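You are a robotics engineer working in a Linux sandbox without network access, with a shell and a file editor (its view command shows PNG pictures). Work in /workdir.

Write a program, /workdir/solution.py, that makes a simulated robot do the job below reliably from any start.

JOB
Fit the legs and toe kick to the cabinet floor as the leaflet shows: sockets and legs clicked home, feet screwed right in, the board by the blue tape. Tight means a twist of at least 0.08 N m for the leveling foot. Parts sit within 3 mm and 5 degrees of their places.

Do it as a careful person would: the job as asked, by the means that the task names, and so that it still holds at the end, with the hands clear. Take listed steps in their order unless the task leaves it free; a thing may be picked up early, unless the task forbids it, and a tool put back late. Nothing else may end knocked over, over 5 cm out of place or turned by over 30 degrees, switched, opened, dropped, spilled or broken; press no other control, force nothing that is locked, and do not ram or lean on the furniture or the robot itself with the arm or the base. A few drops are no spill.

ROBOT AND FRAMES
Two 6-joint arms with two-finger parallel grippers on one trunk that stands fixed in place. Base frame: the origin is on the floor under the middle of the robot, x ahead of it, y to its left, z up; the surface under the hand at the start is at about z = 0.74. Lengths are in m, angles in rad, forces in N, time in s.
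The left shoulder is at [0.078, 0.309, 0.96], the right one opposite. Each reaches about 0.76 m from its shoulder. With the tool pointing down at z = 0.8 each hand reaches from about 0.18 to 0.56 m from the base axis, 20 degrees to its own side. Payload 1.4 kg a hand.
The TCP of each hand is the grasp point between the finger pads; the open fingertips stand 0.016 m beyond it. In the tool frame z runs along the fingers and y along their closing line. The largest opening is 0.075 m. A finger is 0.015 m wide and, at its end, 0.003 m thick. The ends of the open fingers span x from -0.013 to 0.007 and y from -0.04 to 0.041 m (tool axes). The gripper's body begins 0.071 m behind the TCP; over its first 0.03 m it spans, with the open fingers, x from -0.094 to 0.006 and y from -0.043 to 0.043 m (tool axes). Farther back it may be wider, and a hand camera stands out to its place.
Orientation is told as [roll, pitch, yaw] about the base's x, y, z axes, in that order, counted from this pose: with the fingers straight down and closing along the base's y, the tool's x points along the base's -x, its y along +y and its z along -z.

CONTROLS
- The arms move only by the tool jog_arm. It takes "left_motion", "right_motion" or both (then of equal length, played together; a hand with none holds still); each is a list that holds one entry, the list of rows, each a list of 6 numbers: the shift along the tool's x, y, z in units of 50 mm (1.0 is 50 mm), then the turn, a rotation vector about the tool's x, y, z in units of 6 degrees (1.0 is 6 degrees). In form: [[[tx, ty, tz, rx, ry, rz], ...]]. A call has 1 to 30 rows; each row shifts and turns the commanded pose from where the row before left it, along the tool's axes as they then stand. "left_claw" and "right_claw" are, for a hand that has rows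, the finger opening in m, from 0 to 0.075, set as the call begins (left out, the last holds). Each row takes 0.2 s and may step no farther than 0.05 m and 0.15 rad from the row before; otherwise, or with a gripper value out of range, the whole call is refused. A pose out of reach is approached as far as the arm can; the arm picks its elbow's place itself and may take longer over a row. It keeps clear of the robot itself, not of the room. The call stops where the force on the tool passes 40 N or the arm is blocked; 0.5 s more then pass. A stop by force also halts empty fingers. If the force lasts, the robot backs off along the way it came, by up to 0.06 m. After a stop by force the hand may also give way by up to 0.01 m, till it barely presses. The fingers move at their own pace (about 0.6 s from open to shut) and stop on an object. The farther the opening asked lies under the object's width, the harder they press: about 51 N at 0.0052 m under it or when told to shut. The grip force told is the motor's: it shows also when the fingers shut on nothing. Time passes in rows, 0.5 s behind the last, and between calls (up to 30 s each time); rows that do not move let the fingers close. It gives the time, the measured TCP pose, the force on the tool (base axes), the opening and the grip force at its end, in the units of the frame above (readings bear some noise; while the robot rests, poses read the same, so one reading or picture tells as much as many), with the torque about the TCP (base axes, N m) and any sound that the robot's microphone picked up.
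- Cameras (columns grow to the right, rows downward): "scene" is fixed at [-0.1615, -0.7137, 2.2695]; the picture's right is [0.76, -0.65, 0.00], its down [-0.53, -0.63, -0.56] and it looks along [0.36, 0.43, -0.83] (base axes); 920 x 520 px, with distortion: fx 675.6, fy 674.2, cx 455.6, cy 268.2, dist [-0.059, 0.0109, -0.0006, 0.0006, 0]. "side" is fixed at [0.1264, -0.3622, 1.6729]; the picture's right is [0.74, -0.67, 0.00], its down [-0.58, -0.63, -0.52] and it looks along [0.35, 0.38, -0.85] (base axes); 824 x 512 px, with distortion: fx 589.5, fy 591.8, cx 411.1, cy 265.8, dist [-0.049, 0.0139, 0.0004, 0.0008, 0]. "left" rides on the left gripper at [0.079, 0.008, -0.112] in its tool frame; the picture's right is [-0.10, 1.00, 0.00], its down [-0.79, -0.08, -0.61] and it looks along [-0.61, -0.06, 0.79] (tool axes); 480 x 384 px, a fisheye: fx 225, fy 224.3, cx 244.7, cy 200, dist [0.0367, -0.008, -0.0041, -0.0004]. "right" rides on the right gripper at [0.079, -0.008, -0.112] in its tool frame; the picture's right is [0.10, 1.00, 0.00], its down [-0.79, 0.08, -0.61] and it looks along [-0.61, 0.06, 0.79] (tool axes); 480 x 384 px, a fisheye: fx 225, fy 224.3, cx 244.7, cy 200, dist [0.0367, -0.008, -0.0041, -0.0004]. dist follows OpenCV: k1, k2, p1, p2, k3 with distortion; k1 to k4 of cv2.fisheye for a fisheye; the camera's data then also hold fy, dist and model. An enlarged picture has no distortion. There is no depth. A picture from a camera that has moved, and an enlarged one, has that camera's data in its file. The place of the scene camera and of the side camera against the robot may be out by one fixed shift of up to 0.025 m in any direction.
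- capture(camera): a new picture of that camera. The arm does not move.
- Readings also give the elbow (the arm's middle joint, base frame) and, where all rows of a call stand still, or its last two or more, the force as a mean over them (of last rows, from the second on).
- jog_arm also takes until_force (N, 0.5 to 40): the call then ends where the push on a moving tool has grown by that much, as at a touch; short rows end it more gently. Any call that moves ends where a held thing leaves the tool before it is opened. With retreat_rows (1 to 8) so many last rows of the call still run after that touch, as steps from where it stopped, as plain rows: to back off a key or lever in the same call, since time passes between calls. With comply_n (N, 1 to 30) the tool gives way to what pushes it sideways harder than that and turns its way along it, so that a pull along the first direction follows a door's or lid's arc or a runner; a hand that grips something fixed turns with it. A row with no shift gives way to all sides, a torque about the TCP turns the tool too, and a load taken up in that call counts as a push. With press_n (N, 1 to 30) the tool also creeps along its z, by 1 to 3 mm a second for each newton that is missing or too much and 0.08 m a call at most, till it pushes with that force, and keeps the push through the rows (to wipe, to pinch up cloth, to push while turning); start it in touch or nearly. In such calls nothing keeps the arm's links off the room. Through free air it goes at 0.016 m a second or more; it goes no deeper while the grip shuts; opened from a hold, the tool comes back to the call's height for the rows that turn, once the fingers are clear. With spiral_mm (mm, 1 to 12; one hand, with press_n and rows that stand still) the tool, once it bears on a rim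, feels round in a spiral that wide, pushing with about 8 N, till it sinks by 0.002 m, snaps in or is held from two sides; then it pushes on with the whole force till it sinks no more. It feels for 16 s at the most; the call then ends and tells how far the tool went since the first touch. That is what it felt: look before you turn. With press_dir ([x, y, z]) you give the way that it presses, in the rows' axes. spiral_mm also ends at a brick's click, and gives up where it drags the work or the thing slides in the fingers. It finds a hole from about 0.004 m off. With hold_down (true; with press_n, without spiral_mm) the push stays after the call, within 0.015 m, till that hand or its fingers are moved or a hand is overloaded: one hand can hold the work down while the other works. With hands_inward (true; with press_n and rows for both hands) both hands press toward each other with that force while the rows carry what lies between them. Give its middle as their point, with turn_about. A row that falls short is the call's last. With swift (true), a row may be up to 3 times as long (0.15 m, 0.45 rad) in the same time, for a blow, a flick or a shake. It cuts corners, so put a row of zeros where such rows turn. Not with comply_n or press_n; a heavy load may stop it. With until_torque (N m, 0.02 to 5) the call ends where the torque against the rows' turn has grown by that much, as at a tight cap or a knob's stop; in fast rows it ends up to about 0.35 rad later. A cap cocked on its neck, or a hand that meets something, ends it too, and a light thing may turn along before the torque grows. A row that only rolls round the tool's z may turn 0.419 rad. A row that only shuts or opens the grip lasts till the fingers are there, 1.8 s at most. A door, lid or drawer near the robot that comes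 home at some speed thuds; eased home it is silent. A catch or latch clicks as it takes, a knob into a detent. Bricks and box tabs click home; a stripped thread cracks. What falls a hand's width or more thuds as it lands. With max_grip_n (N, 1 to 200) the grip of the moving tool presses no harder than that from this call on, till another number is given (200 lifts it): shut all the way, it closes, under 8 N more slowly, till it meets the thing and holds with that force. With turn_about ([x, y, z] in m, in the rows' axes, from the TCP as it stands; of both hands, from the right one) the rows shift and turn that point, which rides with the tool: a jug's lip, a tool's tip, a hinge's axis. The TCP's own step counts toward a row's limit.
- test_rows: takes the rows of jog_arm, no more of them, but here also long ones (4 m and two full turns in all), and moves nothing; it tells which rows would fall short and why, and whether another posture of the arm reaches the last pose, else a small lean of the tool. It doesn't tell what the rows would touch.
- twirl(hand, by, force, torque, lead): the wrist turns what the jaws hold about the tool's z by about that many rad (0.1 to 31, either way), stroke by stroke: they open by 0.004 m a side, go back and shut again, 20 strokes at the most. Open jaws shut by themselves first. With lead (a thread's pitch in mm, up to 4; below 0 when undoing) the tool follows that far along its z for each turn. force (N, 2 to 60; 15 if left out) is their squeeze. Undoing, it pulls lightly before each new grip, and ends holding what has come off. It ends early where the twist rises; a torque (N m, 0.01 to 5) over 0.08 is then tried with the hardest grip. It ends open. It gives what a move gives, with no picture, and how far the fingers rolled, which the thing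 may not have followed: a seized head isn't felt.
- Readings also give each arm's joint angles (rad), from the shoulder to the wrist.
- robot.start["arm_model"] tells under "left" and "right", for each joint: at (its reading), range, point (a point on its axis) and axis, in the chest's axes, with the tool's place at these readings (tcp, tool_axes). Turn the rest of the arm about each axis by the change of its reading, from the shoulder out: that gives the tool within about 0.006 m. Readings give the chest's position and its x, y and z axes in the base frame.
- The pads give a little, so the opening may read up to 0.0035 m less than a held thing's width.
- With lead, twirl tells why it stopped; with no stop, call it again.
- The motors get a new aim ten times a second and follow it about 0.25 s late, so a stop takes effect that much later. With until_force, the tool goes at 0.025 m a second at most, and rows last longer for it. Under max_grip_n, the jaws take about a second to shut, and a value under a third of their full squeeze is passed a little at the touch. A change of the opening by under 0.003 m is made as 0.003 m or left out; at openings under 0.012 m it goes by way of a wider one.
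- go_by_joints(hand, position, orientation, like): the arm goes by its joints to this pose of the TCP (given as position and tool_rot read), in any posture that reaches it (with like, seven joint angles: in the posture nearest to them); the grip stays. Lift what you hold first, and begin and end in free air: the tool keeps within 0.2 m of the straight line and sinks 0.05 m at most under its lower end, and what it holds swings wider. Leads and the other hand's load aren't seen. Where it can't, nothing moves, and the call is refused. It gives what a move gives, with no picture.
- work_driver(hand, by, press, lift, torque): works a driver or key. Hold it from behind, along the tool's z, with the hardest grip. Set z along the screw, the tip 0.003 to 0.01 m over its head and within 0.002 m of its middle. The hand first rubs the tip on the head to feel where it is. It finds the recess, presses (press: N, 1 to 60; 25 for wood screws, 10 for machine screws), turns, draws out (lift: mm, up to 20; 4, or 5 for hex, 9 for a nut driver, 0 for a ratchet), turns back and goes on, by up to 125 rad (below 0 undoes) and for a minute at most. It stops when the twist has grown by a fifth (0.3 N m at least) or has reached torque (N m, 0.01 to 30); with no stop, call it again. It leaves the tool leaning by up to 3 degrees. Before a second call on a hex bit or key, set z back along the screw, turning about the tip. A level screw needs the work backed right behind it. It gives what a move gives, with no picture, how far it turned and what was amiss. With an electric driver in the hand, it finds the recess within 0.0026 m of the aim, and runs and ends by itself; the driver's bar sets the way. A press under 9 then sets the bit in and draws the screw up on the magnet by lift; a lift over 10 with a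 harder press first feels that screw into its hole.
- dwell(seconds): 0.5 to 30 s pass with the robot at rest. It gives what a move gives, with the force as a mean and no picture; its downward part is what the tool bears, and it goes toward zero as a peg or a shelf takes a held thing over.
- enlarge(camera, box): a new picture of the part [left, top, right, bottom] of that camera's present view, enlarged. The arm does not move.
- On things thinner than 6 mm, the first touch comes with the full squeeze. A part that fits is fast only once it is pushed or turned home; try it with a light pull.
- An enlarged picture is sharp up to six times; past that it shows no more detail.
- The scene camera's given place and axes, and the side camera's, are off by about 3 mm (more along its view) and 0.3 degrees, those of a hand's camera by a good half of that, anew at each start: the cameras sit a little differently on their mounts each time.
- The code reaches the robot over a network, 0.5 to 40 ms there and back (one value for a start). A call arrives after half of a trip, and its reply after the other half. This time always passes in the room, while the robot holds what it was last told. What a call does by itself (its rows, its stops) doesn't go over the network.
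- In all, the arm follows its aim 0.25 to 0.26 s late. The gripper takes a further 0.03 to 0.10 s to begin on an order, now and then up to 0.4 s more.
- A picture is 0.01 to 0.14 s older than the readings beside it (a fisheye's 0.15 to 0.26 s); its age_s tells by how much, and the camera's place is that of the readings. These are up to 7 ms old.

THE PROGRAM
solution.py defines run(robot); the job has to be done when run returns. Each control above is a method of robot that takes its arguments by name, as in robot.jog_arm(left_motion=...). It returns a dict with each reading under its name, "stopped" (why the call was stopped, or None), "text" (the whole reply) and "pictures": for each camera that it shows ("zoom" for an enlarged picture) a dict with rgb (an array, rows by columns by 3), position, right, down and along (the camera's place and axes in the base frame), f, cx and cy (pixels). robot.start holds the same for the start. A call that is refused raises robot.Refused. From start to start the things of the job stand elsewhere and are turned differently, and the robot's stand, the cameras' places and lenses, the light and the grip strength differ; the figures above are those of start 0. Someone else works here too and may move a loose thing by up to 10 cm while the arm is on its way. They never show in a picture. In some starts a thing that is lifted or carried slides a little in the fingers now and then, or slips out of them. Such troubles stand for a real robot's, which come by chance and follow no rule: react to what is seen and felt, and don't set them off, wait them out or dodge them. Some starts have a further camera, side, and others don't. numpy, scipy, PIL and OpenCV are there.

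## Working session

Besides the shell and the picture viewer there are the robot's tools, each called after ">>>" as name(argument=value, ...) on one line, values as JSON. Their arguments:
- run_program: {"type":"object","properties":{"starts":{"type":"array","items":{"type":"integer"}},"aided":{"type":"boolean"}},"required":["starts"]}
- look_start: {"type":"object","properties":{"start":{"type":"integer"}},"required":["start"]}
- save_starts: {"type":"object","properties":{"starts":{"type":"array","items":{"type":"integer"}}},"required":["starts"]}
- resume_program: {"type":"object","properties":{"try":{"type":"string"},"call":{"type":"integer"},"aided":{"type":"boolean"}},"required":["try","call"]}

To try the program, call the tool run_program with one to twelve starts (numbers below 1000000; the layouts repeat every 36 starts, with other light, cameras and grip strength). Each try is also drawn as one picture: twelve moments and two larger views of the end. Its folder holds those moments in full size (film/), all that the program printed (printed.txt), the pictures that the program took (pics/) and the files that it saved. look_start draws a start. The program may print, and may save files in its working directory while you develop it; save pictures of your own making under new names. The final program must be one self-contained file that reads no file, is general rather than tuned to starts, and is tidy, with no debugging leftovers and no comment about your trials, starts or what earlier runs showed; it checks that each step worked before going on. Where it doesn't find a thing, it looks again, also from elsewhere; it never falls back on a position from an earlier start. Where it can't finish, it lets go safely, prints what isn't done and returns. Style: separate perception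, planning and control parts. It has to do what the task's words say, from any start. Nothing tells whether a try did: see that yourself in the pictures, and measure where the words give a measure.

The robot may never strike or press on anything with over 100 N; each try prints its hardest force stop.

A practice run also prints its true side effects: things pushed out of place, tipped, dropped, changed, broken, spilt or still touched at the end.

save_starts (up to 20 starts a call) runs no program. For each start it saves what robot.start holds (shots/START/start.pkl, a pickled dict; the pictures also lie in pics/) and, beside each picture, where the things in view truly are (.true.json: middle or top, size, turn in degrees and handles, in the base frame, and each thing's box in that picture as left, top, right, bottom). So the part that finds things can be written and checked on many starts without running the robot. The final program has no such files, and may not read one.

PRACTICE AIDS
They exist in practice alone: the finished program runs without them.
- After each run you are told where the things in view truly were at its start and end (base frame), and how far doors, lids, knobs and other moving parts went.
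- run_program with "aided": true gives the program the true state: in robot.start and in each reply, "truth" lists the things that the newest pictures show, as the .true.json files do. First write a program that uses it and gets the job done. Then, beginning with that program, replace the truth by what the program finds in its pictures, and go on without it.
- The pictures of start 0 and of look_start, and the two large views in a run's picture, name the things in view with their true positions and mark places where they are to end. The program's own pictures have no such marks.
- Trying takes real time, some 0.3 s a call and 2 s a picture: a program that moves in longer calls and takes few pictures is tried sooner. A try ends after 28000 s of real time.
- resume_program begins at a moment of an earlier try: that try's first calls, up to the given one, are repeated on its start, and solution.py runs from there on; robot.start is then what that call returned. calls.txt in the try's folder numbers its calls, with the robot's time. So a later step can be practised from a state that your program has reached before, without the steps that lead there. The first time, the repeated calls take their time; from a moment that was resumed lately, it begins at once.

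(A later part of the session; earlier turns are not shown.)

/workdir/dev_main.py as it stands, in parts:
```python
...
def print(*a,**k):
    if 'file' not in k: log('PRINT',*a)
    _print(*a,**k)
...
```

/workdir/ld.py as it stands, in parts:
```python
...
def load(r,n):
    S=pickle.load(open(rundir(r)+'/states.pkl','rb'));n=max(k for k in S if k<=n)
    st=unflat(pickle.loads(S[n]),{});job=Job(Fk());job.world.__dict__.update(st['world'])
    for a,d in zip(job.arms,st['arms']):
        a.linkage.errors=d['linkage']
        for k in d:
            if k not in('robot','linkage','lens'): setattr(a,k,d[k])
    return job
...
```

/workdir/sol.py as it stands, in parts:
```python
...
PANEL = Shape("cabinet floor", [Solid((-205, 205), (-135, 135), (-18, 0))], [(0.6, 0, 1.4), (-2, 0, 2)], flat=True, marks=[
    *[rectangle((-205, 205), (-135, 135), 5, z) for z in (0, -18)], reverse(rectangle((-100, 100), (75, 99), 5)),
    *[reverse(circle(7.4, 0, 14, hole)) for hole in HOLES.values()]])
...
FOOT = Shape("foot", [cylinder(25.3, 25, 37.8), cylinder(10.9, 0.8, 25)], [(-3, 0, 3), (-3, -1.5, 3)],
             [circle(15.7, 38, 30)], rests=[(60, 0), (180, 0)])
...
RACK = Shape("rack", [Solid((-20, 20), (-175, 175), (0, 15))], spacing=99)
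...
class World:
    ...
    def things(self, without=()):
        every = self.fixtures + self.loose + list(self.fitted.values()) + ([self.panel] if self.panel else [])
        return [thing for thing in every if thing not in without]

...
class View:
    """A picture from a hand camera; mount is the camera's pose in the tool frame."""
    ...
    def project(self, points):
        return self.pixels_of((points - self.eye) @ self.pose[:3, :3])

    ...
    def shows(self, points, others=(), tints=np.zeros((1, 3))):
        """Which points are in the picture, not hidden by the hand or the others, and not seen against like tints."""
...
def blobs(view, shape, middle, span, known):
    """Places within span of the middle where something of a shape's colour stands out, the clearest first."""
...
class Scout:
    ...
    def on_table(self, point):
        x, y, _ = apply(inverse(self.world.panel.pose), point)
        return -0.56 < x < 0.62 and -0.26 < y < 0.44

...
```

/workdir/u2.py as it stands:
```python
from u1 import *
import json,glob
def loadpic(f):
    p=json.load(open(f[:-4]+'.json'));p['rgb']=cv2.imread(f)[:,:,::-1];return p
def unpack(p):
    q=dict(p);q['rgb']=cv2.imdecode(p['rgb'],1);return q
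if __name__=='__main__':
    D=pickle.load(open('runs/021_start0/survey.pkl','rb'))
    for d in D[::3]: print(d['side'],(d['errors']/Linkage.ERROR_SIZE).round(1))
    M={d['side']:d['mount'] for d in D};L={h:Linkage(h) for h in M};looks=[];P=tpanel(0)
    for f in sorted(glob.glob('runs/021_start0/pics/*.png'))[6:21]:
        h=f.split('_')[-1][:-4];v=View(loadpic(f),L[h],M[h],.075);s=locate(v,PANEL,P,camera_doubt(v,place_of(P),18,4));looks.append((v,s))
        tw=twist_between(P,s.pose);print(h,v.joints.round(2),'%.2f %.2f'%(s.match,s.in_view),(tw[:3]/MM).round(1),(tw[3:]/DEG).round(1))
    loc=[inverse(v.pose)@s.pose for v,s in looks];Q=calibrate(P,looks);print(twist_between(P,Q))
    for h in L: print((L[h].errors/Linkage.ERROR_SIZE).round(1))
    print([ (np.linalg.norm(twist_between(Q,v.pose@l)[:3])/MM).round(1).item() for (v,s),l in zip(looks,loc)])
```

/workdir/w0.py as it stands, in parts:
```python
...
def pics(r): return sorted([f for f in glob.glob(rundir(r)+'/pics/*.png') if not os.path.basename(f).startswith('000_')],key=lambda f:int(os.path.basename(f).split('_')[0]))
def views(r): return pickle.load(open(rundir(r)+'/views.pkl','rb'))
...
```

```bash
cd /workdir; cat src/f_fit.py src/g_job.py
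```

```text
DIP = 7 * MM  # fine moves end with this much of a descent
FULL_TURN = 2 * np.pi * THREAD_LENGTH / THREAD_PITCH  # takes a foot to the end of its thread
FREE_RUN, SURELY_TIGHT = FULL_TURN - 45 * DEG, FULL_TURN + 90 * DEG
TIGHT = 0.08  # N m
BOARD_WEIGHT = 3.0
# A fingertip's stroke on the back of a clip's ring: millimetres outward and down, then newtons outward and down.
RING_STROKE = [(6, 1.5, 3.5, 0), (6, 8, 3.5, 3), (6, 8, 3.5, 0), (5, 8, 1, 0), (1, 8, 0, 0), (-12, 7, 0, 0)]
RUNNING_PUSH, TIGHTENING_PUSH = 5.0, 13.0  # these raise the friction of the socket, against which a foot is turned


class Fitter:
    """The hands' skills. Each checks its result and raises Setback if that is amiss."""

    def __init__(self, world, planner, scout):
        self.world, self.planner, self.scout = world, planner, scout

    # ---------------------------------------------------------------- taking and leaving

    def over(self, arm, tool, thing):
        """The tool's pose, raised until the fingertips clear the top of the thing."""
        top = apply(thing.pose, thing.shape.corners)[:, 2].max()
        return self.planner.above(arm, tool, max(HOVER, top + 28 * MM - tool[2, 3]))

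    def rise_from(self, arm, thing):
        """Lift the open fingers clear of a thing."""
        top = apply(thing.pose, thing.shape.corners)[:, 2].max()
        arm.steer(self.planner.way_up(arm, max(HOVER, top + 28 * MM - arm.pose[2, 3])), step=7 * MM)

    def close_in(self, arm, thing, grasp, opening, measure, alone=True):
        """Bring the open fingers round a thing, measuring it anew on the way. They stay over whatever their tips touch."""
        planned, raised = thing.middle, 0.0
        self.scout.go(arm, arm.linkage.read_joints(self.over(arm, thing.pose @ grasp, thing)), opening, alone)
        for count in range(7):
            measure(count > 0)
            goal = shift(0, 0, raised) @ thing.pose @ grasp
            if np.linalg.norm(thing.middle - planned) > 25 * MM or arm.linkage.slack(arm.linkage.read_joints(goal)) < -0.05:
                raise Setback(f"the {thing.shape.name} is not where the hand can take it")
            if np.linalg.norm(place_of(goal) - place_of(arm.pose)) < (1.5 + 0.3 * count) * MM:
                break
            stopped = arm.steer(goal, 6 * MM, DIP, until_force=10)
            short = arm.pose[2, 3] - goal[2, 3]
            if stopped or short > 2.5 * MM and arm.read_pose[2, 3] - arm.aim[2, 3] > 4.5 * MM:
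                raised += max(short, 0) + 1 * MM
                if raised > 7.5 * MM:
                    raise Setback(f"something is in the fingers' way to the {thing.shape.name}")
        arm.tare()

    def seize(self, move):
        """Close the fingers on a loose thing; returns the opening with which they came."""
        arm, thing = move.arm, move.thing
        opening = self.planner.roomy_costs(arm, (thing.pose @ move.grasp)[None], move.width, HOVER, [thing])[1][0]
        self.close_in(arm, thing, move.grasp, opening, lambda again: self.scout.sight(arm, thing, again))
        arm.grip()
        self.world.loose.remove(thing)
        arm.load = Load(thing, inverse(arm.pose) @ thing.pose, move.width)
        arm.load.seat[1, 3] -= apply(arm.load.seat, thing.shape.middle)[1]
        return opening

    def take(self, move):
        arm, thing, opening = move.arm, move.thing, self.seize(move)
        if not arm.holds(move.width) or arm.steer(self.planner.above(arm, arm.pose, HOVER), 8 * MM, until_force=14):
            self.world.lose(thing)
            self.let_go(arm, opening)
            raise Setback(f"the {thing.shape.name} did not come up with the hand")
        self.check_hold(arm)
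        if not self.scout.sight_load(arm, 0.0):
            raise Setback(f"the {thing.shape.name} in the hand can't be made out")
        aside = np.clip(apply(arm.load.seat, thing.shape.middle)[1], -2 * MM, 2 * MM)
        arm.linkage.errors[12] -= aside / 2
        arm.load.seat[1, 3] -= aside / 2

    @staticmethod
    def check_hold(arm):
        if not arm.holds(arm.load.width):
            raise Setback(f"the {arm.load.thing.shape.name} slipped out of the hand")

    def let_go(self, arm, opening):
        """Open the fingers and lift them clear of what they held."""
        thing = arm.load.thing
        arm.relax()
        thing.pose, arm.load = arm.pose @ arm.load.seat, None
        arm.play([], claw=opening, rest=4)
        self.rise_from(arm, thing)

    def carry(self, arm, goal, rise, pressed=False):
        """Bring the load over its goal; returns the goal as spun for the arm, and the opening to let go with."""
        goal, opening = self.planner.spin_for(arm, goal, rise, pressed)
        self.scout.go(arm, arm.linkage.read_joints(shift(0, 0, rise) @ goal @ inverse(arm.load.seat)))
        self.check_hold(arm)
        return goal, opening

    def set_down(self, arm, goal):
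        """Stand or lay the load on the panel."""
        thing = arm.load.thing
        goal, opening = self.carry(arm, goal, 22 * MM)
        seen_level = inverse(self.world.panel.pose)
        goal = self.scout.sight_panel(arm, arm.view()).pose @ seen_level @ goal
        if thing.shape is not BOARD:
            self.scout.sight_load(arm, 0.2)
        goal = spun_like(goal, thing.pose) if thing.shape.round else goal
        for height in (9 * MM, 5 * MM):
            arm.steer(shift(0, 0, height) @ goal @ inverse(arm.load.seat), 6 * MM, DIP)
        arm.tare()
        arm.steer(shift(0, 0, -2.5 * MM) @ goal @ inverse(arm.load.seat), step=1.5 * MM, until_force=3.5)
        self.let_go(arm, opening)
        self.world.loose.append(thing)
        if thing.shape is not BOARD:
            self.scout.sight(arm, thing)

    def back_off(self, arm):
        """Lift a hand out from among the parts."""
        arm.relax()
        if self.planner.clearance(arm, arm.joints[None], arm.width, load=arm.load)[0] < 15 * MM:
            if not arm.load and 5 * MM < arm.width < 60 * MM:
                arm.play([], claw=arm.width + 12 * MM, rest=4)
            arm.steer(self.planner.way_up(arm, 45 * MM), step=6 * MM, until_force=20)

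    def put_aside(self, arm):
        """Set the load down wherever the hand can."""
        self.set_down(arm, self.planner.resting_place(arm))

    def lower_and_let_go(self, arm):
        """As a last resort, lower the load straight down until it rests on something, and leave it there."""
        arm.tare()
        bottom = apply(arm.pose @ arm.load.seat, arm.load.thing.shape.corners)[:, 2].min()
        arm.steer(shift(0, 0, TABLE_Z - bottom) @ arm.pose, step=2 * MM, until_force=4)
        self.let_go(arm, opening_for(arm.load.width))

    def rake(self, thing, arm, tool, draw):
        """Hook a part that is too far to grasp and draw it nearer, without the push from above that would tip it."""
        self.close_in(arm, thing, inverse(thing.pose) @ tool, 0.0, lambda again: self.scout.sight(arm, thing, again))
        start = shift(0, 0, 1 * MM) @ arm.pose
        for share in (0.08, 0.2, 0.5, 1):
            if arm.steer(shift(*share * draw) @ start, step=4 * MM, until_force=12):
                break
        thing.pose = shift(*place_of(arm.pose) - place_of(start)) @ thing.pose
        self.world.lose(thing)
        self.unhook(arm, draw)

    def unhook(self, arm, draw):
        arm.relax()
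        arm.steer(self.planner.above(arm, shift(*-6 * MM * unit(draw)) @ arm.pose, 40 * MM), step=6 * MM)

    def pull_panel(self, arm, tool, draw):
        """Hook the panel's far edge with the shut fingertips, and draw the panel a little nearer."""
        panel = self.world.panel
        hook = inverse(panel.pose) @ tool
        self.scout.go(arm, arm.linkage.read_joints(self.planner.above(arm, tool, 25 * MM)), 0.0)
        for height in (14 * MM, 9 * MM):
            self.scout.sight_panel(arm, arm.view())
            arm.steer(self.planner.above(arm, panel.pose @ hook, height), step=6 * MM, until_force=8)
        arm.tare()
        arm.steer(panel.pose @ hook, step=1.5 * MM, until_force=3)
        shares = np.linspace(0, 1, 12)[:, None]
        poses, push = shift(*(shares * (draw + 7 * MM * unit(draw))).T) @ arm.pose, 6 * unit(draw) - 2.5 * UP
        arm.bear(poses, np.minimum(4 * shares, 1) * push, FINGERTIP, [arm.lag] * len(poses), until_force=22)
        self.unhook(arm, draw)
        self.world.move_panel(shift(*draw) @ panel.pose)
        self.scout.check_panel()

    # ---------------------------------------------------------------- putting parts in

    def line_up(self, arm, gauge):
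        """Steer the load to just over the mouth of its place, as the gauge shows it; returns its home."""
        load, shape = arm.load, arm.load.thing.shape
        for count in range(10):
            self.check_hold(arm)
            home = gauge()
            home = spun_like(home, load.thing.pose) if shape.round else home
            misses = apply(inverse(home) @ load.thing.pose, TIPS.get(shape, np.zeros((1, 3))))
            misses[:, :2] -= TIPS.get(shape, np.zeros((1, 3)))[:, :2]
            gap, aside = misses[:, 2].min() - DEPTH[shape], np.linalg.norm(misses[:, :2], axis=1).max()
            askew = np.linalg.norm(rotation_vector(load.thing.pose @ inverse(home)))
            near = (0.45 + 0.2 * count + 0.8 * (shape is BOARD)) * MM
            if count and gap < 8 * MM and aside < near and askew < (1.2 + 0.2 * count) * DEG:
                break
            if askew > 5 * DEG and np.isinf(self.planner.pose_costs(arm, (home @ inverse(load.seat))[None], load.width, 0, reserve=0)[0]):
                raise Setback(f"the {shape.name} has shifted in the hand")
            wanted = home @ shift(0, 0, DEPTH[shape] + (4.5 if count else 6.5) * MM)
            if askew < 0.7 * DEG and shape is not BOARD:
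                wanted[:3, :3] = load.thing.pose[:3, :3]
            arm.steer(wanted @ inverse(load.seat), 4 * MM, DIP, until_force=9)
        return home

    def slide_in(self, arm, gauge, rest=0.0):
        """Slide the load into the mouth of its place and on toward its rest height.

        Returns the plunge and its depth at which the load is to rest, or None twice if the load does not enter.
        """
        load, shape = arm.load, arm.load.thing.shape
        for _ in range(2):
            home = self.line_up(arm, gauge)
            height = apply(inverse(home) @ load.thing.pose, TIPS.get(shape, np.zeros((1, 3))))[:, 2].mean()
            plunge, mouth = Plunge(arm, place_of(load.seat) * (shape is not BOARD), -home[:3, 2]), height - DEPTH[shape]
            plunge.go(mouth + 8 * MM)
            if plunge.depth < mouth + 5 * MM:
                plunge.wiggle(5, 2.5 * MM)
                plunge.go(mouth + 9 * MM)
            self.check_hold(arm)
            if plunge.depth > mouth + 5 * MM:
                plunge.go(height - rest + 1 * MM, until_force=7)
                return plunge, height - rest
            plunge.go(mouth - 9 * MM)
        return None, None

    @staticmethod
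    def press_home(plunge, force, done):
        """Press until done; in between, let the hand give way to whatever wedges the load."""
        for attempt in range(3):
            if not done():
                if attempt:
                    plunge.arm.relax()
                    plunge.start = shift(*-plunge.depth * plunge.down) @ plunge.arm.pose
                    plunge.wiggle(min(force, 12), 1.5 * MM)
                plunge.press(force + 3 * attempt, done)

    def present(self, arm, hole):
        """Bring the load over its place and see how it now sits in the hand; returns the opening to let go with.

        A leg is measured on the way, over the bare panel, for its end is lost against a dark socket.
        """
        shape = arm.load.thing.shape
        home, rise = self.world.home(shape, hole), DEPTH[shape] + 18 * MM
        if shape is LEG:
            inward = 70 * MM * unit((place_of(self.world.panel.pose) - place_of(home)) * [1, 1, 0])
            goal = self.planner.spin_for(arm, home, rise, True)[0]
            joints = arm.linkage.read_joints(shift(*inward + rise * UP) @ goal @ inverse(arm.load.seat))
            if arm.linkage.slack(joints) > SLACK / 2:
                self.scout.go(arm, joints)
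                self.check_hold(arm)
                self.scout.sight_load(arm, 0.18)
        opening = self.carry(arm, home, rise, shape in CLICKING)[1]
        if shape is not LEG:
            self.scout.sight_load(arm, 0.22)
        return opening

    def insert(self, arm, hole, lean):
        """Slide the load into its place and press it home; what takes it may lean by so many degrees."""
        shape, clicks = arm.load.thing.shape, arm.clicks
        rest = THREAD_LENGTH if shape is FOOT else 0.0
        for _ in range(2):
            opening = self.present(arm, hole)
            plunge, bottom = self.slide_in(arm, lambda: self.scout.gauge(arm, hole, lean), rest)
            if plunge:
                break
        else:
            raise Setback(f"the {shape.name} would not go into its place")
        if shape in CLICKING:
            self.press_home(plunge, 32, lambda: arm.clicks > clicks or plunge.depth > bottom + 12 * MM)
        else:
            plunge.press(5)
            self.press_home(plunge, 7, lambda: plunge.depth > bottom - (4 if shape is FOOT else 2) * MM)
        unheard = shape in CLICKING and arm.clicks <= clicks
        self.leave(arm, hole, opening, rest, -np.inf if unheard else 3.5 * MM, arm.clicks > clicks)

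    def press_again(self, move, hole):
        """Grip a part that stands in its place without having clicked, and press it home."""
        arm, opening = move.arm, self.seize(move)
        self.check_hold(arm)
        clicks = arm.clicks
        self.press_home(Plunge(arm, place_of(arm.load.seat)), 32, lambda: arm.clicks > clicks)
        self.leave(arm, hole, opening, 0.0, (3.5 if arm.clicks > clicks else 1.5) * MM, arm.clicks > clicks)

    def leave(self, arm, hole, opening, rest, tolerance, clicked):
        """Let go of a part in its place, and see that it stands within the tolerance of its rest height."""
        thing, shape, home = arm.load.thing, arm.load.thing.shape, clicked
        self.let_go(arm, opening)
        thing.pose = self.world.home(shape, hole) @ shift(0, 0, rest)
        self.world.fitted[shape, hole] = thing
        try:
            height = self.scout.height_of_fitted(arm, shape, hole, rise=2.5 if clicked else 5)
            home = clicked if height is None else height < rest + tolerance
        finally:
            if not home:
                self.world.unfit(shape, hole)
        if not home:
            raise Setback(f"the {shape.name} did not go right home")

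    # ---------------------------------------------------------------- the board

    def follow_panel(self, arm, board):
        """From above the board shows poorly, so a hand finds its way to it by the panel."""
        local = inverse(self.world.panel.pose) @ board.pose
        self.scout.match_panel(arm, arm.view())
< truncated lines 287-397 >
...r count in range(5):
            if count:
                self.regrip_board(arm, load)
            self.stand_board(nudge, along)
            arm.play([], claw=LEAVING_OPENING, rest=10)
            arm.load = None
            self.world.loose.append(load.thing)
            miss = self.scout.gauge_left_board(arm, load.thing)
            if miss is None or abs(miss[0]) < (1.2 + 0.2 * count) * MM:
                break
            along = np.clip(along - 0.6 * miss[0], -3 * MM, 3 * MM)
        self.rise_from(arm, load.thing)
        if not self.right_board(load.thing):
            raise Setback("the board stands off its place")

    def right_board(self, board):
        """Square the clips under the board for as long as it leans in them; returns whether it then stands in its place."""
        for count in range(4):
            for touches in self.planner.ring_touches() if count else ():
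                self.square_clips(touches)
            miss = self.scout.inspect_board(board)
            if miss is None:
                raise Setback("the board can't be made out in its clips")
            if abs(miss[1]) < (2.3 + 0.2 * count) * MM and abs(miss[3]) < 3.5 * DEG:
                break
        else:
            raise Setback("the board leans in its clips")
        if np.linalg.norm(miss[:3]) < 2.8 * MM:
            self.world.loose.remove(board)
            self.world.fitted[BOARD, None] = board
        return (BOARD, None) in self.world.fitted

    # ---------------------------------------------------------------- screwing

    def foot_height(self, arm, hole):
        height = self.scout.height_of_fitted(arm, FOOT, hole)
        if height is None:
            raise Setback("the foot to be screwed in can't be made out")
        return height

    def stroke(self, crank, hole, steps, push):
        def counted():
            for step in steps:
                self.world.turned[hole] += step
                yield step

        crank.stroke(counted(), push)

    def watch_crank(self, crank, hole):
        """Check that the open hand is still round the foot's home, and that the foot sinks as it should; in doubt, from two sides."""
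        height = self.foot_height(crank.arm, hole)
        if np.linalg.norm(crank.miss(self.world.home(FOOT, hole))[:2]) > 6.5 * MM:
            raise Setback("the hand has strayed from the foot")
        if abs(height - crank.height) > 3.2 * MM:
            first, self.world.fitted[FOOT, hole].pose = crank.angle, self.world.home(FOOT, hole) @ shift(0, 0, crank.height)
            crank.swing(crank.sweep * (first < crank.sweep / 2))
            height = self.foot_height(crank.arm, hole)
            crank.swing(first)
        if abs(height - crank.height) > 3.2 * MM:
            self.world.turned[hole] = np.clip(FULL_TURN * (1 - (height - 1 * MM) / THREAD_LENGTH), 0, FREE_RUN)
            self.world.tight.discard(hole)
            raise Setback("the foot does not follow its thread")

    def screw(self, hole):
        """Screw a foot in until it is tight."""
        foot, turned = self.world.fitted[FOOT, hole], self.world.turned
        height = THREAD_LENGTH * max(1 - turned[hole] / FULL_TURN, 0)
        foot.pose = self.world.home(FOOT, hole) @ shift(0, 0, THREAD_LENGTH / 2)
        arm, grasp, sweep = self.planner.stroke(foot)
        foot.pose = self.world.home(FOOT, hole) @ shift(0, 0, height)
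        self.close_in(arm, foot, grasp, opening_for(FOOT_WIDTH), lambda again: self.foot_height(arm, hole))
        crank = Crank(arm, self.world.home(FOOT, hole), grasp, sweep, height)
        crank.rehearse(lambda: self.scout.sight_panel(arm, arm.view()) and self.world.home(FOOT, hole))
        while turned[hole] < FREE_RUN - 1 * DEG:
            self.stroke(crank, hole, [min(sweep, FREE_RUN - turned[hole])], RUNNING_PUSH)
            self.watch_crank(crank, hole)
        (self.tighten_with_clip if hole in CLIP_HOLES else self.tighten)(crank, hole)
        self.watch_crank(crank, hole)
        self.world.screwed.add(hole)
        self.rise_from(arm, foot)

    def tighten(self, crank, hole):
        """Turn a foot on past the end of its thread, where its leg turns along, and press harder until the twist is enough."""
        push = TIGHTENING_PUSH
        while hole not in self.world.tight:
            if push > 2 * TIGHTENING_PUSH:
                raise Setback("the foot does not come tight")
            self.stroke(crank, hole, np.array([0.8, 0.1, 0.1]) * crank.sweep, push)
            if self.world.turned[hole] > SURELY_TIGHT:
                push += 4
                if crank.added_twist > TIGHT:
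                    self.world.tight.add(hole)

    def tighten_with_clip(self, crank, hole):
        """Turn a foot on in small steps until it is tight, while the other hand's camera watches the clip on its leg.

        A clip that is taken past its home is taken on round, for turning back would loosen the foot.
        """
        channel, span, world = apply(self.world.home(CLIP, hole), CLIP_CHANNEL.middle), 24 * DEG, self.world
        seen = []  # the clip's turn, and the foot's

        def next_step():
            """How far to turn on; None if the clip is hidden where it matters."""
            yaw = self.scout.clip_turn(watcher, hole)
            if yaw is None:
                far = hole in world.tight and seen and seen[-1][0] % (2 * np.pi) + seen[-1][1] - world.turned[hole] > 2 * span
                return span if far else None
            seen.append((yaw, world.turned[hole]))
            yaws = np.array(seen)[:, 0]
            followed = wrap(np.median(yaws[:5]) - yaws[-2:])
            if followed.min() > 2.5 * DEG or crank.added_twist > TIGHT * (1.2 if followed[-1] > 1 * DEG else 1.8):
                world.tight.add(hole)
            if hole not in world.tight:
                return (0.2 if followed[-1] > 2.5 * DEG else 1.5 if followed[-1] > 1 * DEG else 3.2) * DEG
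            left = yaw % (2 * np.pi)
            return 0.0 if abs(yaw) < 4.5 * DEG else max(left - 14 * DEG, 0.7 * left)

        def steps():
            room = span
            while room > 1 * DEG and (step := next_step()):
                yield min(room, step)
                room -= step

        for count, (share, slant) in enumerate([(0, 50), (0.5, 35), (1, 60), (0.25, 25), (0.75, 45)]):
            first, turned = share * (crank.sweep - span), world.turned[hole]
            crank.swing(first + span)
            swept = crank.arm.body()
            crank.swing(first)
            watcher = self.scout.post_watcher(crank.arm, channel, 0.38, slant * DEG, swept)
            for _ in range(25):
                step = next_step()
                if step == 0:
                    return
                if step is None:
                    break
                self.stroke(crank, hole, steps(), TIGHTENING_PUSH)
            if count and world.turned[hole] == turned:  # hidden from two places, the channel stands behind its leg
                self.stroke(crank, hole, [span], TIGHTENING_PUSH)
        raise Setback("the clip does not come round to its place")


# ======================================================================================
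# The job
# ======================================================================================


class Job:
    """Takes the leaflet's steps in their order, and goes on after a setback."""

    TRIES = 10

    def __init__(self, robot):
        self.world = World()
        self.arms = [Arm(robot, side) for side in ("left", "right")]
        self.planner = Planner(self.world, self.arms)
        self.scout = Scout(self.world, self.arms, self.planner)
        self.fitter = Fitter(self.world, self.planner, self.scout)

    @property
    def holder(self):
        return next((arm for arm in self.arms if arm.load), None)

    # ---------------------------------------------------------------- the steps

    def prepare(self, attempt):
        self.scout.learn_arms()
        self.scout.survey()

    def make_room(self, attempt, board=None):
        """Draw the panel nearer where its far side is at the end of the arms' reach, or the board needs the room."""
        pull = None if attempt else self.planner.panel_pull(board)
        if pull:
            self.fitter.pull_panel(*pull)

    def draw_nearer(self, things):
        """Rake one of the things nearer; if none can be reached, they are looked for anew."""
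        plan = self.planner.rake(things)
        if not plan:
            for thing in things:
                self.world.lose(thing)
                self.world.let_downs.append(thing.middle)
            raise Setback(f"a {things[0].shape.name} is out of reach")
        self.fitter.rake(*plan)

    def bring(self, shape, hole, attempt):
        """Make one move toward having a part of that shape in its place."""
        if self.world.last_seen is not None or not self.world.at_hand(shape):
            self.scout.look_into(shape, hole)
            self.scout.find_missing()
        for thing in self.world.at_hand(shape):
            self.scout.learn_ends(thing)
        things = [thing for thing in self.world.at_hand(shape) if thing.ends_known]
        if not things:
            raise Setback(f"no {shape.name} is at hand")
        self.world.move_panel(level(self.world.panel.pose, PANEL_Z))
        home = self.world.home(shape, hole)
        in_place = [thing for thing in things if np.linalg.norm((thing.middle - place_of(home))[:2]) < 30 * MM]
        on_panel = [thing for thing in things if self.world.support(thing.middle) == PANEL_Z]
        moves = (self.planner.next_move(choice, home, attempt) for choice in (in_place, on_panel, things) if choice)
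        move = next(filter(None, moves), None)
        if move is None:
            self.draw_nearer(things)
        elif move.final and shape in CLICKING and attempt % 3 < 2 and move.thing.sunk_into(home):
            self.fitter.press_again(move, hole)
        else:
            self.fitter.take(move)
            if move.final:
                self.fitter.insert(move.arm, hole, 1.2 if attempt or shape is FOOT else 0.5)
            else:
                self.fitter.set_down(move.arm, move.goal)

    def fit(self, shape, hole, attempt):
        for _ in range(8):
            self.bring(shape, hole, attempt)
            if (shape, hole) in self.world.fitted:
                return
        raise Setback(f"no {shape.name} could be brought to its place")

    def screw(self, hole, attempt):
        self.fitter.screw(hole)

    def take_board(self, board, attempt):
        """Take the board; one that no hand can take from behind the panel is first drawn nearer."""
        for drawn in (False, True):
            plan = self.planner.board_move(board)
            if plan and self.fitter.take_board(*plan):
                return
            if drawn or self.world.support(place_of(board.pose)) == PANEL_Z:
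                raise Setback("the board could not be taken")
            self.make_room(0, board)
            self.fitter.draw_board(self.scout.find_board(touched=attempt > 0), 10 + attempt)
            board = self.scout.find_board(touched=True)

    def fit_board(self, attempt):
        """Take the board and put it in. After a setback it may be in its clips already; if in hand, it is taken anew now and then."""
        if attempt % 4 == 3 and self.holder:
            self.fitter.put_aside(self.holder)
        if not self.holder:
            board = self.scout.find_board(touched=attempt > 0)
            miss = place_of(inverse(self.world.home(BOARD, None)) @ board.pose)
            if (np.abs(miss) < np.array([15, 6, 6]) * MM).all() and self.fitter.right_board(board):
                return
            self.take_board(board, attempt)
        self.fitter.insert_board(self.holder)

    # ---------------------------------------------------------------- their order

    def undone(self):
        """The parts that are not yet home, in the leaflet's order; within one kind, the far places come first."""
        def reach(hole):
            return min(np.linalg.norm(place_of(self.world.home(BOARD, hole)) - arm.linkage.base) for arm in self.arms)

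        return [(shape, hole) for shape, holes in PLACES.items()
                for hole in (sorted(holes, key=reach, reverse=True) if self.world.panel else holes)
                if (shape, hole) not in self.world.fitted or shape is FOOT and hole not in self.world.screwed]

    def recover(self):
        """Free the hands after a setback, and find again what has gone astray."""
        for arm in self.arms:
            if arm.load and arm.width < arm.load.width and not arm.holds(arm.load.width):
                self.world.last_seen, arm.load = place_of(arm.pose), None
            self.fitter.back_off(arm)
            if arm.stalls > 2 and not arm.load:
                arm.unwind(PARKED)
        if self.world.panel:
            self.scout.check_panel()
        for arm in self.arms:
            if arm.load and arm.load.thing.shape is not BOARD:
                self.fitter.put_aside(arm)

    def persist(self, step, *args):
        """Try a step until it works; returns whether it did."""
        for attempt in range(self.TRIES):
            try:
                if attempt:
                    self.recover()
                step(*args, attempt)
                return True
            except (Setback, ValueError) as setback:
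                print(f"Setback: {setback}.")
        return False

    def work(self):
        for _ in range(3 * len(self.undone())):
            if any(arm.pops for arm in self.arms):
                self.persist(lambda attempt: self.scout.check_clicked())
            if not self.undone():
                return
            shape, hole = self.undone()[0]
            step = [self.screw, hole] if (shape, hole) in self.world.fitted else [self.fit, shape, hole]
            if not (self.persist(self.fit_board) if shape is BOARD else self.persist(*step)):
                return

    def withdraw(self, attempt):
        """Bring the hands clear of the work, after setting down what they hold."""
        for arm in self.arms:
            if arm.load:
                self.fitter.back_off(arm)
                self.fitter.put_aside(arm)
            self.fitter.back_off(arm)
            self.scout.park(arm)

    def give_up(self):
        for arm in self.arms:
            with suppress(Setback):
                if arm.load:
                    self.fitter.lower_and_let_go(arm)
                self.fitter.back_off(arm)

    def report(self):
        for shape, hole in self.undone():
            print(f"Not done: the {shape.name}" + (f" at the {hole} hole." if hole else "."))
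        if not self.undone():
            print("Done: the sockets, clips, legs, feet and the board are fitted.")


def run(robot):
    job = Job(robot)
    if job.persist(job.prepare) and job.persist(job.make_room):
        job.work()
    if not job.persist(job.withdraw):
        job.give_up()
    job.report()
```

```bash
cd /workdir; cat ld.py; cat w0.py; cat lg.sh; cat q9.py; ./lg.sh 065_start235 930 1000 | cut -c1-220 | head -90
```

```text
# offline state loader: job=load('063_start191',1271)
import sys,os,types,pickle
os.environ['OMP_NUM_THREADS']='1'
from w0 import *
import sol
def unflat(o,seen):
    if isinstance(o,list): return [unflat(v,seen) for v in o]
    if not isinstance(o,tuple): return o
    if o[0]=='SHAPE': return SHAPES[o[1]]
    if o[0]=='DICT': return {unflat(k,seen):unflat(v,seen) for k,v in o[1]}
    if o[0]=='TUP': return tuple(unflat(v,seen) for v in o[1])
    if o[2] not in seen: seen[o[2]]=getattr(sol,o[1])(**{k:unflat(v,seen) for k,v in o[3].items()})
    return seen[o[2]]
START=pickle.load(open('/workdir/shots/0/start.pkl','rb'))
class Fk:
    Refused=KeyError;start=START
    def capture(s,camera): return {'pictures':START['pictures']}
def load(r,n):
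    S=pickle.load(open(rundir(r)+'/states.pkl','rb'));n=max(k for k in S if k<=n)
    st=unflat(pickle.loads(S[n]),{});job=Job(Fk());job.world.__dict__.update(st['world'])
    for a,d in zip(job.arms,st['arms']):
        a.linkage.errors=d['linkage']
        for k in d:
            if k not in('robot','linkage','lens'): setattr(a,k,d[k])
    return job
def calls(r): return pickle.load(open(rundir(r)+'/calls.pkl','rb'))
def rows_of(c):
    k,side,aim,kw,rep,who=c;p=aim;out=[]
    for row in np.array(kw[side+'_motion'][0]):
        st=np.eye(4);st[:3,3]=row[:3]*.05;st[:3,:3]=Rotation.from_rotvec(row[3:]*6*DEG).as_matrix();p=p@st;out.append(p)
    return np.array(out)
def setarm(job,c):
    a=[a for a in job.arms if a.side==c[1]][0];a.note(c[4]);a.aim=a.read_pose;return a
from u2 import *
import os
SHAPES={s.name:s for s in (FITTED_CLIP,CLIP_RING,CLIP_CHANNEL,PANEL,SOCKET,LEG,FOOT,CLIP,BOARD,LEAFLET,RACK,ROBOT_BEAM,HAND,LINK)}
def rundir(r): return sorted(glob.glob('/workdir/runs/%s*'%r),key=len)[0]
def pics(r): return sorted([f for f in glob.glob(rundir(r)+'/pics/*.png') if not os.path.basename(f).startswith('000_')],key=lambda f:int(os.path.basename(f).split('_')[0]))
def views(r): return pickle.load(open(rundir(r)+'/views.pkl','rb'))
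def remake(r,d):
    L=Linkage(d['side']);L.errors=d['errors'];v=View(loadpic(pics(r)[d['pic']-1]),L,d['mount'],d['width'])
    if 'cam' in d: v.pose=d['cam']
    return v,SHAPES[d['shape']],[Thing(SHAPES[n],p) for n,p in d['others']]
def show(r,ks,n=3,name='a',size=400):
    V=views(r);ims=[]
    for k in ks:
        ds=[d for d in V if d['pic']==k]
        if ds:
            X=[(remake(r,d),d) for d in ds];v=X[0][0][0];im=draw(v,[(x[1],d['pose'],x[2]) for x,d in X],size/v.size[1])
        else: im=cv2.imread(pics(r)[k-1]);im=cv2.resize(im,None,fx=size/im.shape[0],fy=size/im.shape[0],interpolation=cv2.INTER_AREA)
        cv2.putText(im,str(k),(5,20),0,.7,(0,0,255),2);ims.append(im)
    sheet(ims,n,name)
if __name__=='__main__':
    import sys;show(sys.argv[1],eval(sys.argv[2]),*map(eval,sys.argv[3:4]),size=int(sys.argv[4]) if len(sys.argv)>4 else 400)
#!/bin/bash
# lg.sh run from to [see]
f=$(ls -d /workdir/runs/$1*|head -1)/log.txt
if [ -z "$4" ]; then awk -v a=$2 -v b=$3 '$1>=a && $1<=b' $f | grep -v -e " see " -e "CHECKP" -e back_off; else awk -v a=$2 -v b=$3 '$1>=a && $1<=b' $f; fi | sed -E 's/^ *([0-9]+) +[0-9.]+ +/\1 /; s/the force on the tool changed.*\| None/force/; s/^([0-9]+) ! .*(force)/\1 !\2/; s/ +/ /g; s/F\[ /F[/' | sed -E "s/socket\(/s(/g; s/leg\(/l(/g; s/foot\(/f(/g; s/clip\(/c(/g; s/cabinet floor/panel/; s/height_of_load/hgt/" | cut -c1-150
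from ld import *
import sol,glob
np.set_printoptions(precision=2,suppress=True,linewidth=200)
OPT=[[(4,-4,0)],[(4,-4,0),(0,4,-4)],[(3,-1.5,-1.5)],[(3.5,-2.5,-1)]]
for dd in sorted(glob.glob('runs/064_start2[12]?')):
    r=dd[5:]
    S=pickle.load(open(rundir(r)+'/states.pkl','rb'));job=load(r,min(S));W=job.world
    P=pics(r);MO={s:[d['mount'] for d in views(r) if d['side']==s][0] for s in('left','right')}
    clips=[t.middle for t in W.at_hand(CLIP)]
    if '220' in r: clips=[np.array([.302,-.287,.76])]
    known=[t for t in W.loose if t.shape is not CLIP];out=[];n=0
    for k,p in enumerate(P[:90 if '220' in r else 60]):
        b=os.path.basename(p)
        if 'zoom' in b or k<20: continue
        side='left' if 'left' in b else 'right'
        v=View(loadpic(p),job.arms[side=='right'].linkage,MO[side],.075)
        c=[c for c in clips if np.abs(v.project(c)-v.size/2).max()<130 and v.shows(c[None])[0] and np.linalg.norm(v.eye-c)<.5]
        if not c: continue
        res=[]
        for t in OPT:
            CLIP.tints=np.array(t,np.float32);B=[s for s in blobs(v,CLIP,c[0]+[.03,.03,0],.25,known) if job.scout.on_table(s)]
            res.append('%s/%d'%([next((i for i,s in enumerate(B) if np.linalg.norm((s-x)[:2])<.03),None) for x in c],len(B)))
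        print(r[9:],k+1,' | '.join(res));n+=1
        if n>(5 if '220' in r else 1): break
931 close_in > [1.0 -0.6 0.9][0.1 0.3 -0.1]
932 grip > w 49.8
934 seat 0.0 True [-0.6 -0.5 -0.3][0.0 -0.2 -0.0] 
934 insert right left plain 1.2000
935 ! 18 (right hand): the held thing left the tool; the commanded | None 
935 PRINT Setback: the right arm did not get through (stopped in row 18 (right hand): the held thing left the tool; the commanded pose is now the meas
939 check_panel
943 check_panel > [430.5 73.0 758.0]-88.8
943 find_missing
```

```bash
cd /workdir; sed -n 1,125p src/f_fit.py >/dev/null; awk '/def follow_panel/,/def right_board/' src/f_fit.py
```

```text
    def follow_panel(self, arm, board):
        """From above the board shows poorly, so a hand finds its way to it by the panel."""
        local = inverse(self.world.panel.pose) @ board.pose
        self.scout.match_panel(arm, arm.view())
        board.pose = self.world.panel.pose @ local

    def draw_board(self, board, squeeze):
        """Lift the board out of its stand by both ends, and stand it on the table nearer to the panel."""
        (pincher, pinch), (presser, touch) = self.planner.end_holds(board)
        back = -np.sign(pinch[0, 3])  # along the board, toward the end that is pressed on
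        self.close_in(presser, board, shift(back * 9 * MM) @ touch, 0.0, lambda again: self.follow_panel(presser, board))
        self.close_in(pincher, board, pinch, BOARD_OPENING, lambda again: self.follow_panel(pincher, board), alone=False)
        pincher.grip(30)
        back, draw = back * board.pose[:3, 0], self.planner.board_shift(board)
        presser.steer(shift(*-9 * MM * back) @ presser.pose, step=3 * MM)
        clamp, rise, half = Clamp({presser: -back, pincher: back}), 28 * MM * UP, BOARD_WEIGHT / 2
        try:
            for offset, lift in ((np.zeros(3), 0), (rise / 2, half), (rise, half), (rise + draw, half)):
                clamp.go(offset, squeeze, lift)
                if pincher.width < 9 * MM or clamp.closure > 35 * MM:
                    raise Setback("the fingers slid off the board's ends")
            board.pose = shift(*draw) @ board.pose
        finally:
            clamp.go(np.r_[clamp.offset[:2], -2 * MM], squeeze, -0.5)
            clamp.go(clamp.offset, 0, max_grip_n=5)
            pincher.play([], claw=BOARD_OPENING, rest=4)
            presser.steer(shift(*12 * MM * back) @ presser.pose, step=4 * MM)
            for arm in (presser, pincher):
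                self.rise_from(arm, board)

    def take_board(self, move, pinch):
        """Pinch the board lightly, so that it swings into line with the fingers, and only then grip it hard and lift it.

        Returns False if its stand keeps it from swinging, or wedges it.
        """
        arm, board = move.arm, move.thing
        self.close_in(arm, board, pinch, BOARD_OPENING, lambda again: self.follow_panel(arm, board))
        arm.grip(25)
        if arm.width < move.width + 1.5 * MM:
            arm.relax()
            arm.grip()
            arm.relax()
        height = arm.pose[2, 3]
        if arm.width < move.width + 0.4 * MM:
            arm.steer(self.planner.way_up(arm, 36 * MM), step=3 * MM, until_force=22)
        if arm.pose[2, 3] < height + 22 * MM:
            arm.relax()
            arm.play([], claw=BOARD_OPENING, rest=4)
            self.rise_from(arm, board)
            return False
        self.world.loose.remove(board)
        arm.load = Load(board, inverse(move.grasp), move.width)
        self.check_hold(arm)
        if abs(move.grasp[0, 3]) > 20 * MM:  # off its middle, the board may have tipped in the fingers
            self.scout.gauge_held_board(arm, anew=True)
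        return True

    def insert_board(self, arm):
        """Slide the board down into both channels; it arrives with its foot swung away from the legs."""
        arrival = self.planner.board_lean(arm) @ shift(0, 9 * MM, 0) @ turn("x", 7 * DEG)
        self.carry(arm, self.world.home(BOARD, None) @ arrival, DEPTH[BOARD] + 25 * MM)
        self.scout.gauge_held_board(arm, anew=True)
        lean, nudge = self.planner.board_lean(arm), Nudge(arm)
        plunge, bottom = self.slide_in(arm, lambda: self.scout.gauge_held_board(arm) @ lean)
        if not plunge:
            raise Setback("the board would not go into the clips")
        plunge.press(8)
        if plunge.depth < bottom - 4 * MM:
            self.press_home(plunge, 14, lambda: plunge.depth > bottom - 4 * MM)
        arm.relax()
        self.leave_board(nudge)

    def stand_board(self, nudge, along):
        """Stand the board on the floors of its channels, against their inner walls and so far along from their middle."""
        arm = nudge.arm
        arm.steer(shift(0, 0, 3 * MM) @ arm.pose, step=2 * MM)
        home = self.scout.gauge_held_board(arm)
        _, aside, height = apply(inverse(home) @ arm.load.thing.pose, TIPS[BOARD]).T
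        if np.abs(aside).max() > 6 * MM or height.max() > 10 * MM:
            raise Setback("the board is not in its channels")
        inward, home = -home[:3, 1], home @ shift(along, 0, 0) @ turn("x", -1 * DEG)
        nudge.to(home @ shift(0, 0, 2.5 * MM))
        for height in (2.0, 0.0):
            nudge.to(home @ shift(0, -1.2 * MM, height * MM), 1.0 * inward)

    def square_clips(self, touches):
        """Stroke the clips' rings down onto their flanges while pushing them out against their sockets, and ease off.

        A clip has play on its socket, and lies tipped over under the board until its ring has been drawn out so.
        """
        for count, ((arm, hole), touch) in enumerate(touches.items()):
            over = self.world.home(CLIP, hole) @ shift(0, -13 * MM, 13 * MM) @ touch
            self.scout.go(arm, arm.linkage.read_joints(over), 0.0, alone=not count)
            for back in (8 * MM, 5 * MM):
                self.scout.sight_panel(arm, arm.view())
                arm.steer(self.world.home(CLIP, hole) @ shift(0, -back, 0) @ touch, 5 * MM, DIP)
        outward = self.world.panel.pose[:3, 1]
        clamp = Clamp({arm: outward for arm, _ in touches})
        for ahead, depth, push, weight in RING_STROKE:
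            clamp.go((ahead * outward - depth * UP) * MM, push, -weight)
        for arm, _ in touches:
            arm.steer(self.planner.above(arm, arm.pose, 20 * MM), step=6 * MM)

    def regrip_board(self, arm, load):
        arm.steer(self.world.home(BOARD, None) @ inverse(load.seat), step=2 * MM)
        arm.grip(18)
        arm.grip()
        self.world.loose.remove(load.thing)
        arm.load = load
        self.check_hold(arm)

    def leave_board(self, nudge):
        """Stand the board in the middle of its channels and let go of it; grip it again for as long as it is off the middle."""
        arm, load, along = nudge.arm, nudge.arm.load, 0.0
        for count in range(5):
            if count:
                self.regrip_board(arm, load)
            self.stand_board(nudge, along)
            arm.play([], claw=LEAVING_OPENING, rest=10)
            arm.load = None
            self.world.loose.append(load.thing)
            miss = self.scout.gauge_left_board(arm, load.thing)
            if miss is None or abs(miss[0]) < (1.2 + 0.2 * count) * MM:
                break
            along = np.clip(along - 0.6 * miss[0], -3 * MM, 3 * MM)
        self.rise_from(arm, load.thing)
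        if not self.right_board(load.thing):
            raise Setback("the board stands off its place")

    def right_board(self, board):
```

```bash
cd /workdir; cat > q12.py <<'E'
from ld import *
import sol
np.set_printoptions(precision=2,suppress=True,linewidth=200)
r='065_start235';job=load(r,943);W=job.world
P=pics(r);MO={s:[d['mount'] for d in views(r) if d['side']==s][0] for s in('left','right')}
c=np.array([.514,.056,.777]);n=0
for k,p in enumerate(P):
    if k<413 or k>520: continue
    b=os.path.basename(p)
    if 'zoom' in b: continue
    side='left' if 'left' in b else 'right'
    v=View(loadpic(p),job.arms[side=='right'].linkage,MO[side],.075)
    if not v.shows(c[None])[0]: print(k+1,b,'hidden');continue
    known=[t for t in W.things() if t.shape not in (PANEL,RACK)]
    B=[s for s in blobs(v,FOOT,c+[.02,.02,0],.25,known) if job.scout.on_table(s)]
    print(k+1,b,v.project(c),np.linalg.norm(v.eye-c).round(2),len(B),[(np.linalg.norm((s-c)[:2])*1000).round() for s in B])
E
python q12.py; ./lg.sh 065_start235 943 1140 1 | head -40
```

```text
414 1005_left.png [257.15 152.64] 0.46 5 [np.float64(86.0), np.float64(38.0), np.float64(58.0), np.float64(255.0), np.float64(221.0)]
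415 1007_left.png [226.03 147.15] 0.38 5 [np.float64(90.0), np.float64(46.0), np.float64(54.0), np.float64(221.0), np.float64(252.0)]
423 1016_left.png hidden
432 1026_left.png [131.73  92.33] 0.35 4 [np.float64(38.0), np.float64(90.0), np.float64(58.0), np.float64(210.0)]
437 1033_right.png [248.51 194.92] 0.43 6 [np.float64(42.0), np.float64(86.0), np.float64(252.0), np.float64(172.0), np.float64(225.0), np.float64(172.0)]
447 1044_right.png [314.81  51.2 ] 0.32 2 [np.float64(82.0), np.float64(46.0)]
452 1052_left.png [ 55.73 144.77] 0.51 6 [np.float64(38.0), np.float64(90.0), np.float64(54.0), np.float64(230.0), np.float64(210.0), np.float64(280.0)]
461 1062_left.png hidden
470 1073_right.png [394.87 187.86] 0.53 3 [np.float64(75.0), np.float64(42.0), np.float64(255.0)]
479 1083_right.png [446.27 100.1 ] 0.45 3 [np.float64(78.0), np.float64(34.0), np.float64(179.0)]
483 1089_left.png [201.55  91.55] 0.3 2 [np.float64(54.0), np.float64(86.0)]
491 1099_left.png [288.08 204.08] 0.43 6 [np.float64(30.0), np.float64(102.0), np.float64(62.0), np.float64(277.0), np.float64(207.0), np.float64(247.0)]
502 1111_left.png [140.96  61.95] 0.32 3 [np.float64(90.0), np.float64(46.0), np.float64(54.0)]
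506 1117_right.png [276.98 189.48] 0.43 3 [np.float64(46.0), np.float64(30.0), np.float64(252.0)]
516 1129_right.png [327.26  76.01] 0.31 2 [np.float64(82.0), np.float64(46.0)]
519 1134_left.png [ 70.57 175.18] 0.53 4 [np.float64(34.0), np.float64(58.0), np.float64(233.0), np.float64(280.0)]
943 see #414 panel m0.94 d0.94 v0.72 [2.2 -3.4 -0.0][-0.2 0.0 -0.3]
943 check_panel > [430.5 73.0 758.0]-88.8
943 CHECKPOINT foot left plain
943 find_missing
1027 see #484 foot m0.27 d0.20 v1.00 [0.2 4.6 -1.4][-1.2 1.2 2.4]
1027 see #484 foot m0.25 d0.15 v1.00 [-11.9 -2.9 -1.8][5.7 2.2 1.5]
1027 see #484 foot m0.22 d0.14 v1.00 [-0.6 -2.8 1.3][7.6 0.2 1.1]
1027 see #484 foot m0.27 d0.21 v1.00 [-0.1 0.9 -0.5][-2.0 2.5 4.1]
1027 see #484 foot m0.18 d0.11 v1.00 [-0.3 -1.2 0.5][-8.2 -1.6 -2.2]
1027 see #484 foot m0.57 d0.55 v1.00 [-0.5 -0.4 -0.2][-0.5 0.7 2.0]
1027 see #484 foot m0.30 d0.20 v1.00 [0.1 -5.0 3.5][4.4 3.5 -4.4]
1027 see #484 foot m0.27 d0.25 v1.00 [0.1 -0.3 0.0][-1.0 3.4 1.5]
1027 see #484 foot m0.27 d0.21 v1.00 [0.2 0.9 -0.1][0.0 -1.6 1.9]
1027 see #484 foot m0.27 d0.23 v1.00 [0.8 3.2 -1.2][0.0 -1.0 0.6]
1027 see #484 foot m0.26 d0.17 v1.00 [0.3 0.7 -0.1][-3.2 0.3 -1.5]
1027 see #484 foot m0.14 d0.11 v1.00 [2.7 3.6 -0.1][-3.7 -0.8 -0.2]
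1028 see #485 foot m0.29 d0.26 v1.00 [0.1 -0.5 -0.8][0.1 3.1 -0.0]
1028 see #485 foot m0.66 d0.62 v1.00 [0.3 -0.3 0.0][0.4 1.2 -1.7]
1028 see #485 foot m0.30 d0.26 v1.00 [0.1 0.0 -0.9][0.5 3.5 -1.0]
1028 see #485 foot m0.34 d0.24 v1.00 [0.6 -1.1 -0.6][0.1 -1.6 -1.6]
1028 see #485 foot m0.33 d0.28 v1.00 [-0.4 -0.5 -0.4][0.8 2.9 -1.7]
1028 see #485 foot m0.33 d0.24 v1.00 [0.4 -1.3 -0.4][0.1 -2.2 -1.5]
1028 see #485 foot m0.28 d0.23 v1.00 [0.5 -1.0 -0.1][0.2 2.4 -0.3]
1028 see #485 foot m0.30 d0.25 v1.00 [0.6 -0.7 -0.8][0.3 2.7 -0.5]
1028 see #485 foot m0.31 d0.22 v1.00 [-0.4 -1.0 0.3][0.1 -1.9 -2.2]
1028 see #485 foot m0.21 d0.21 v1.00 [1.7 -2.7 -1.6][-0.7 -0.1 -0.2]
1028 see #485 foot m0.28 d0.23 v1.00 [0.6 -1.0 -0.9][0.5 2.4 -1.1]
1028 see #485 foot m0.29 d0.24 v1.00 [-0.0 -2.4 -0.4][1.4 1.9 -3.3]
1029 see #486 foot m0.66 d0.64 v1.00 [2.3 0.1 -1.1][-0.7 7.8 -1.0]
1029 see #486 foot m0.66 d0.66 v1.00 [-0.1 0.2 0.1][0.3 0.0 0.6]
1029 see #486 foot m0.68 d0.64 v1.00 [5.2 1.9 -3.4][-6.9 14.6 -10.8]
1029 see #486 foot m0.66 d0.64 v1.00 [0.3 0.2 -0.3][0.7 0.0 0.2]
1029 see #486 foot m0.69 d0.65 v1.00 [1.9 0.1 -0.9][-0.7 3.4 -1.1]
1029 see #486 foot m0.63 d0.59 v1.00 [0.1 -0.7 -0.0][-0.2 -0.1 3.9]
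1029 see #486 foot m0.32 d0.26 v1.00 [-0.8 -2.8 0.3][-5.7 0.1 0.2]
1029 see #486 foot m0.34 d0.26 v1.00 [-1.3 -2.1 0.8][-7.2 4.7 0.5]
1029 see #486 foot m0.29 d0.23 v1.00 [-1.1 -0.7 0.4][-2.4 -1.1 -0.7]
1029 see #486 foot m0.72 d0.69 v1.00 [2.3 13.8 -2.2][-0.4 -6.1 -0.6]
1029 see #486 foot m0.70 d0.66 v1.00 [0.7 0.7 -0.2][-1.3 1.5 -2.1]
1029 see #486 foot m0.66 d0.63 v1.00 [-0.6 0.2 -0.2][-1.1 -0.0 0.7]
```

```bash
cd /workdir; python w0.py 065_start235 "[415,416,417,437,484,485,486,489]" 4 380
```

```text
(no output)
```

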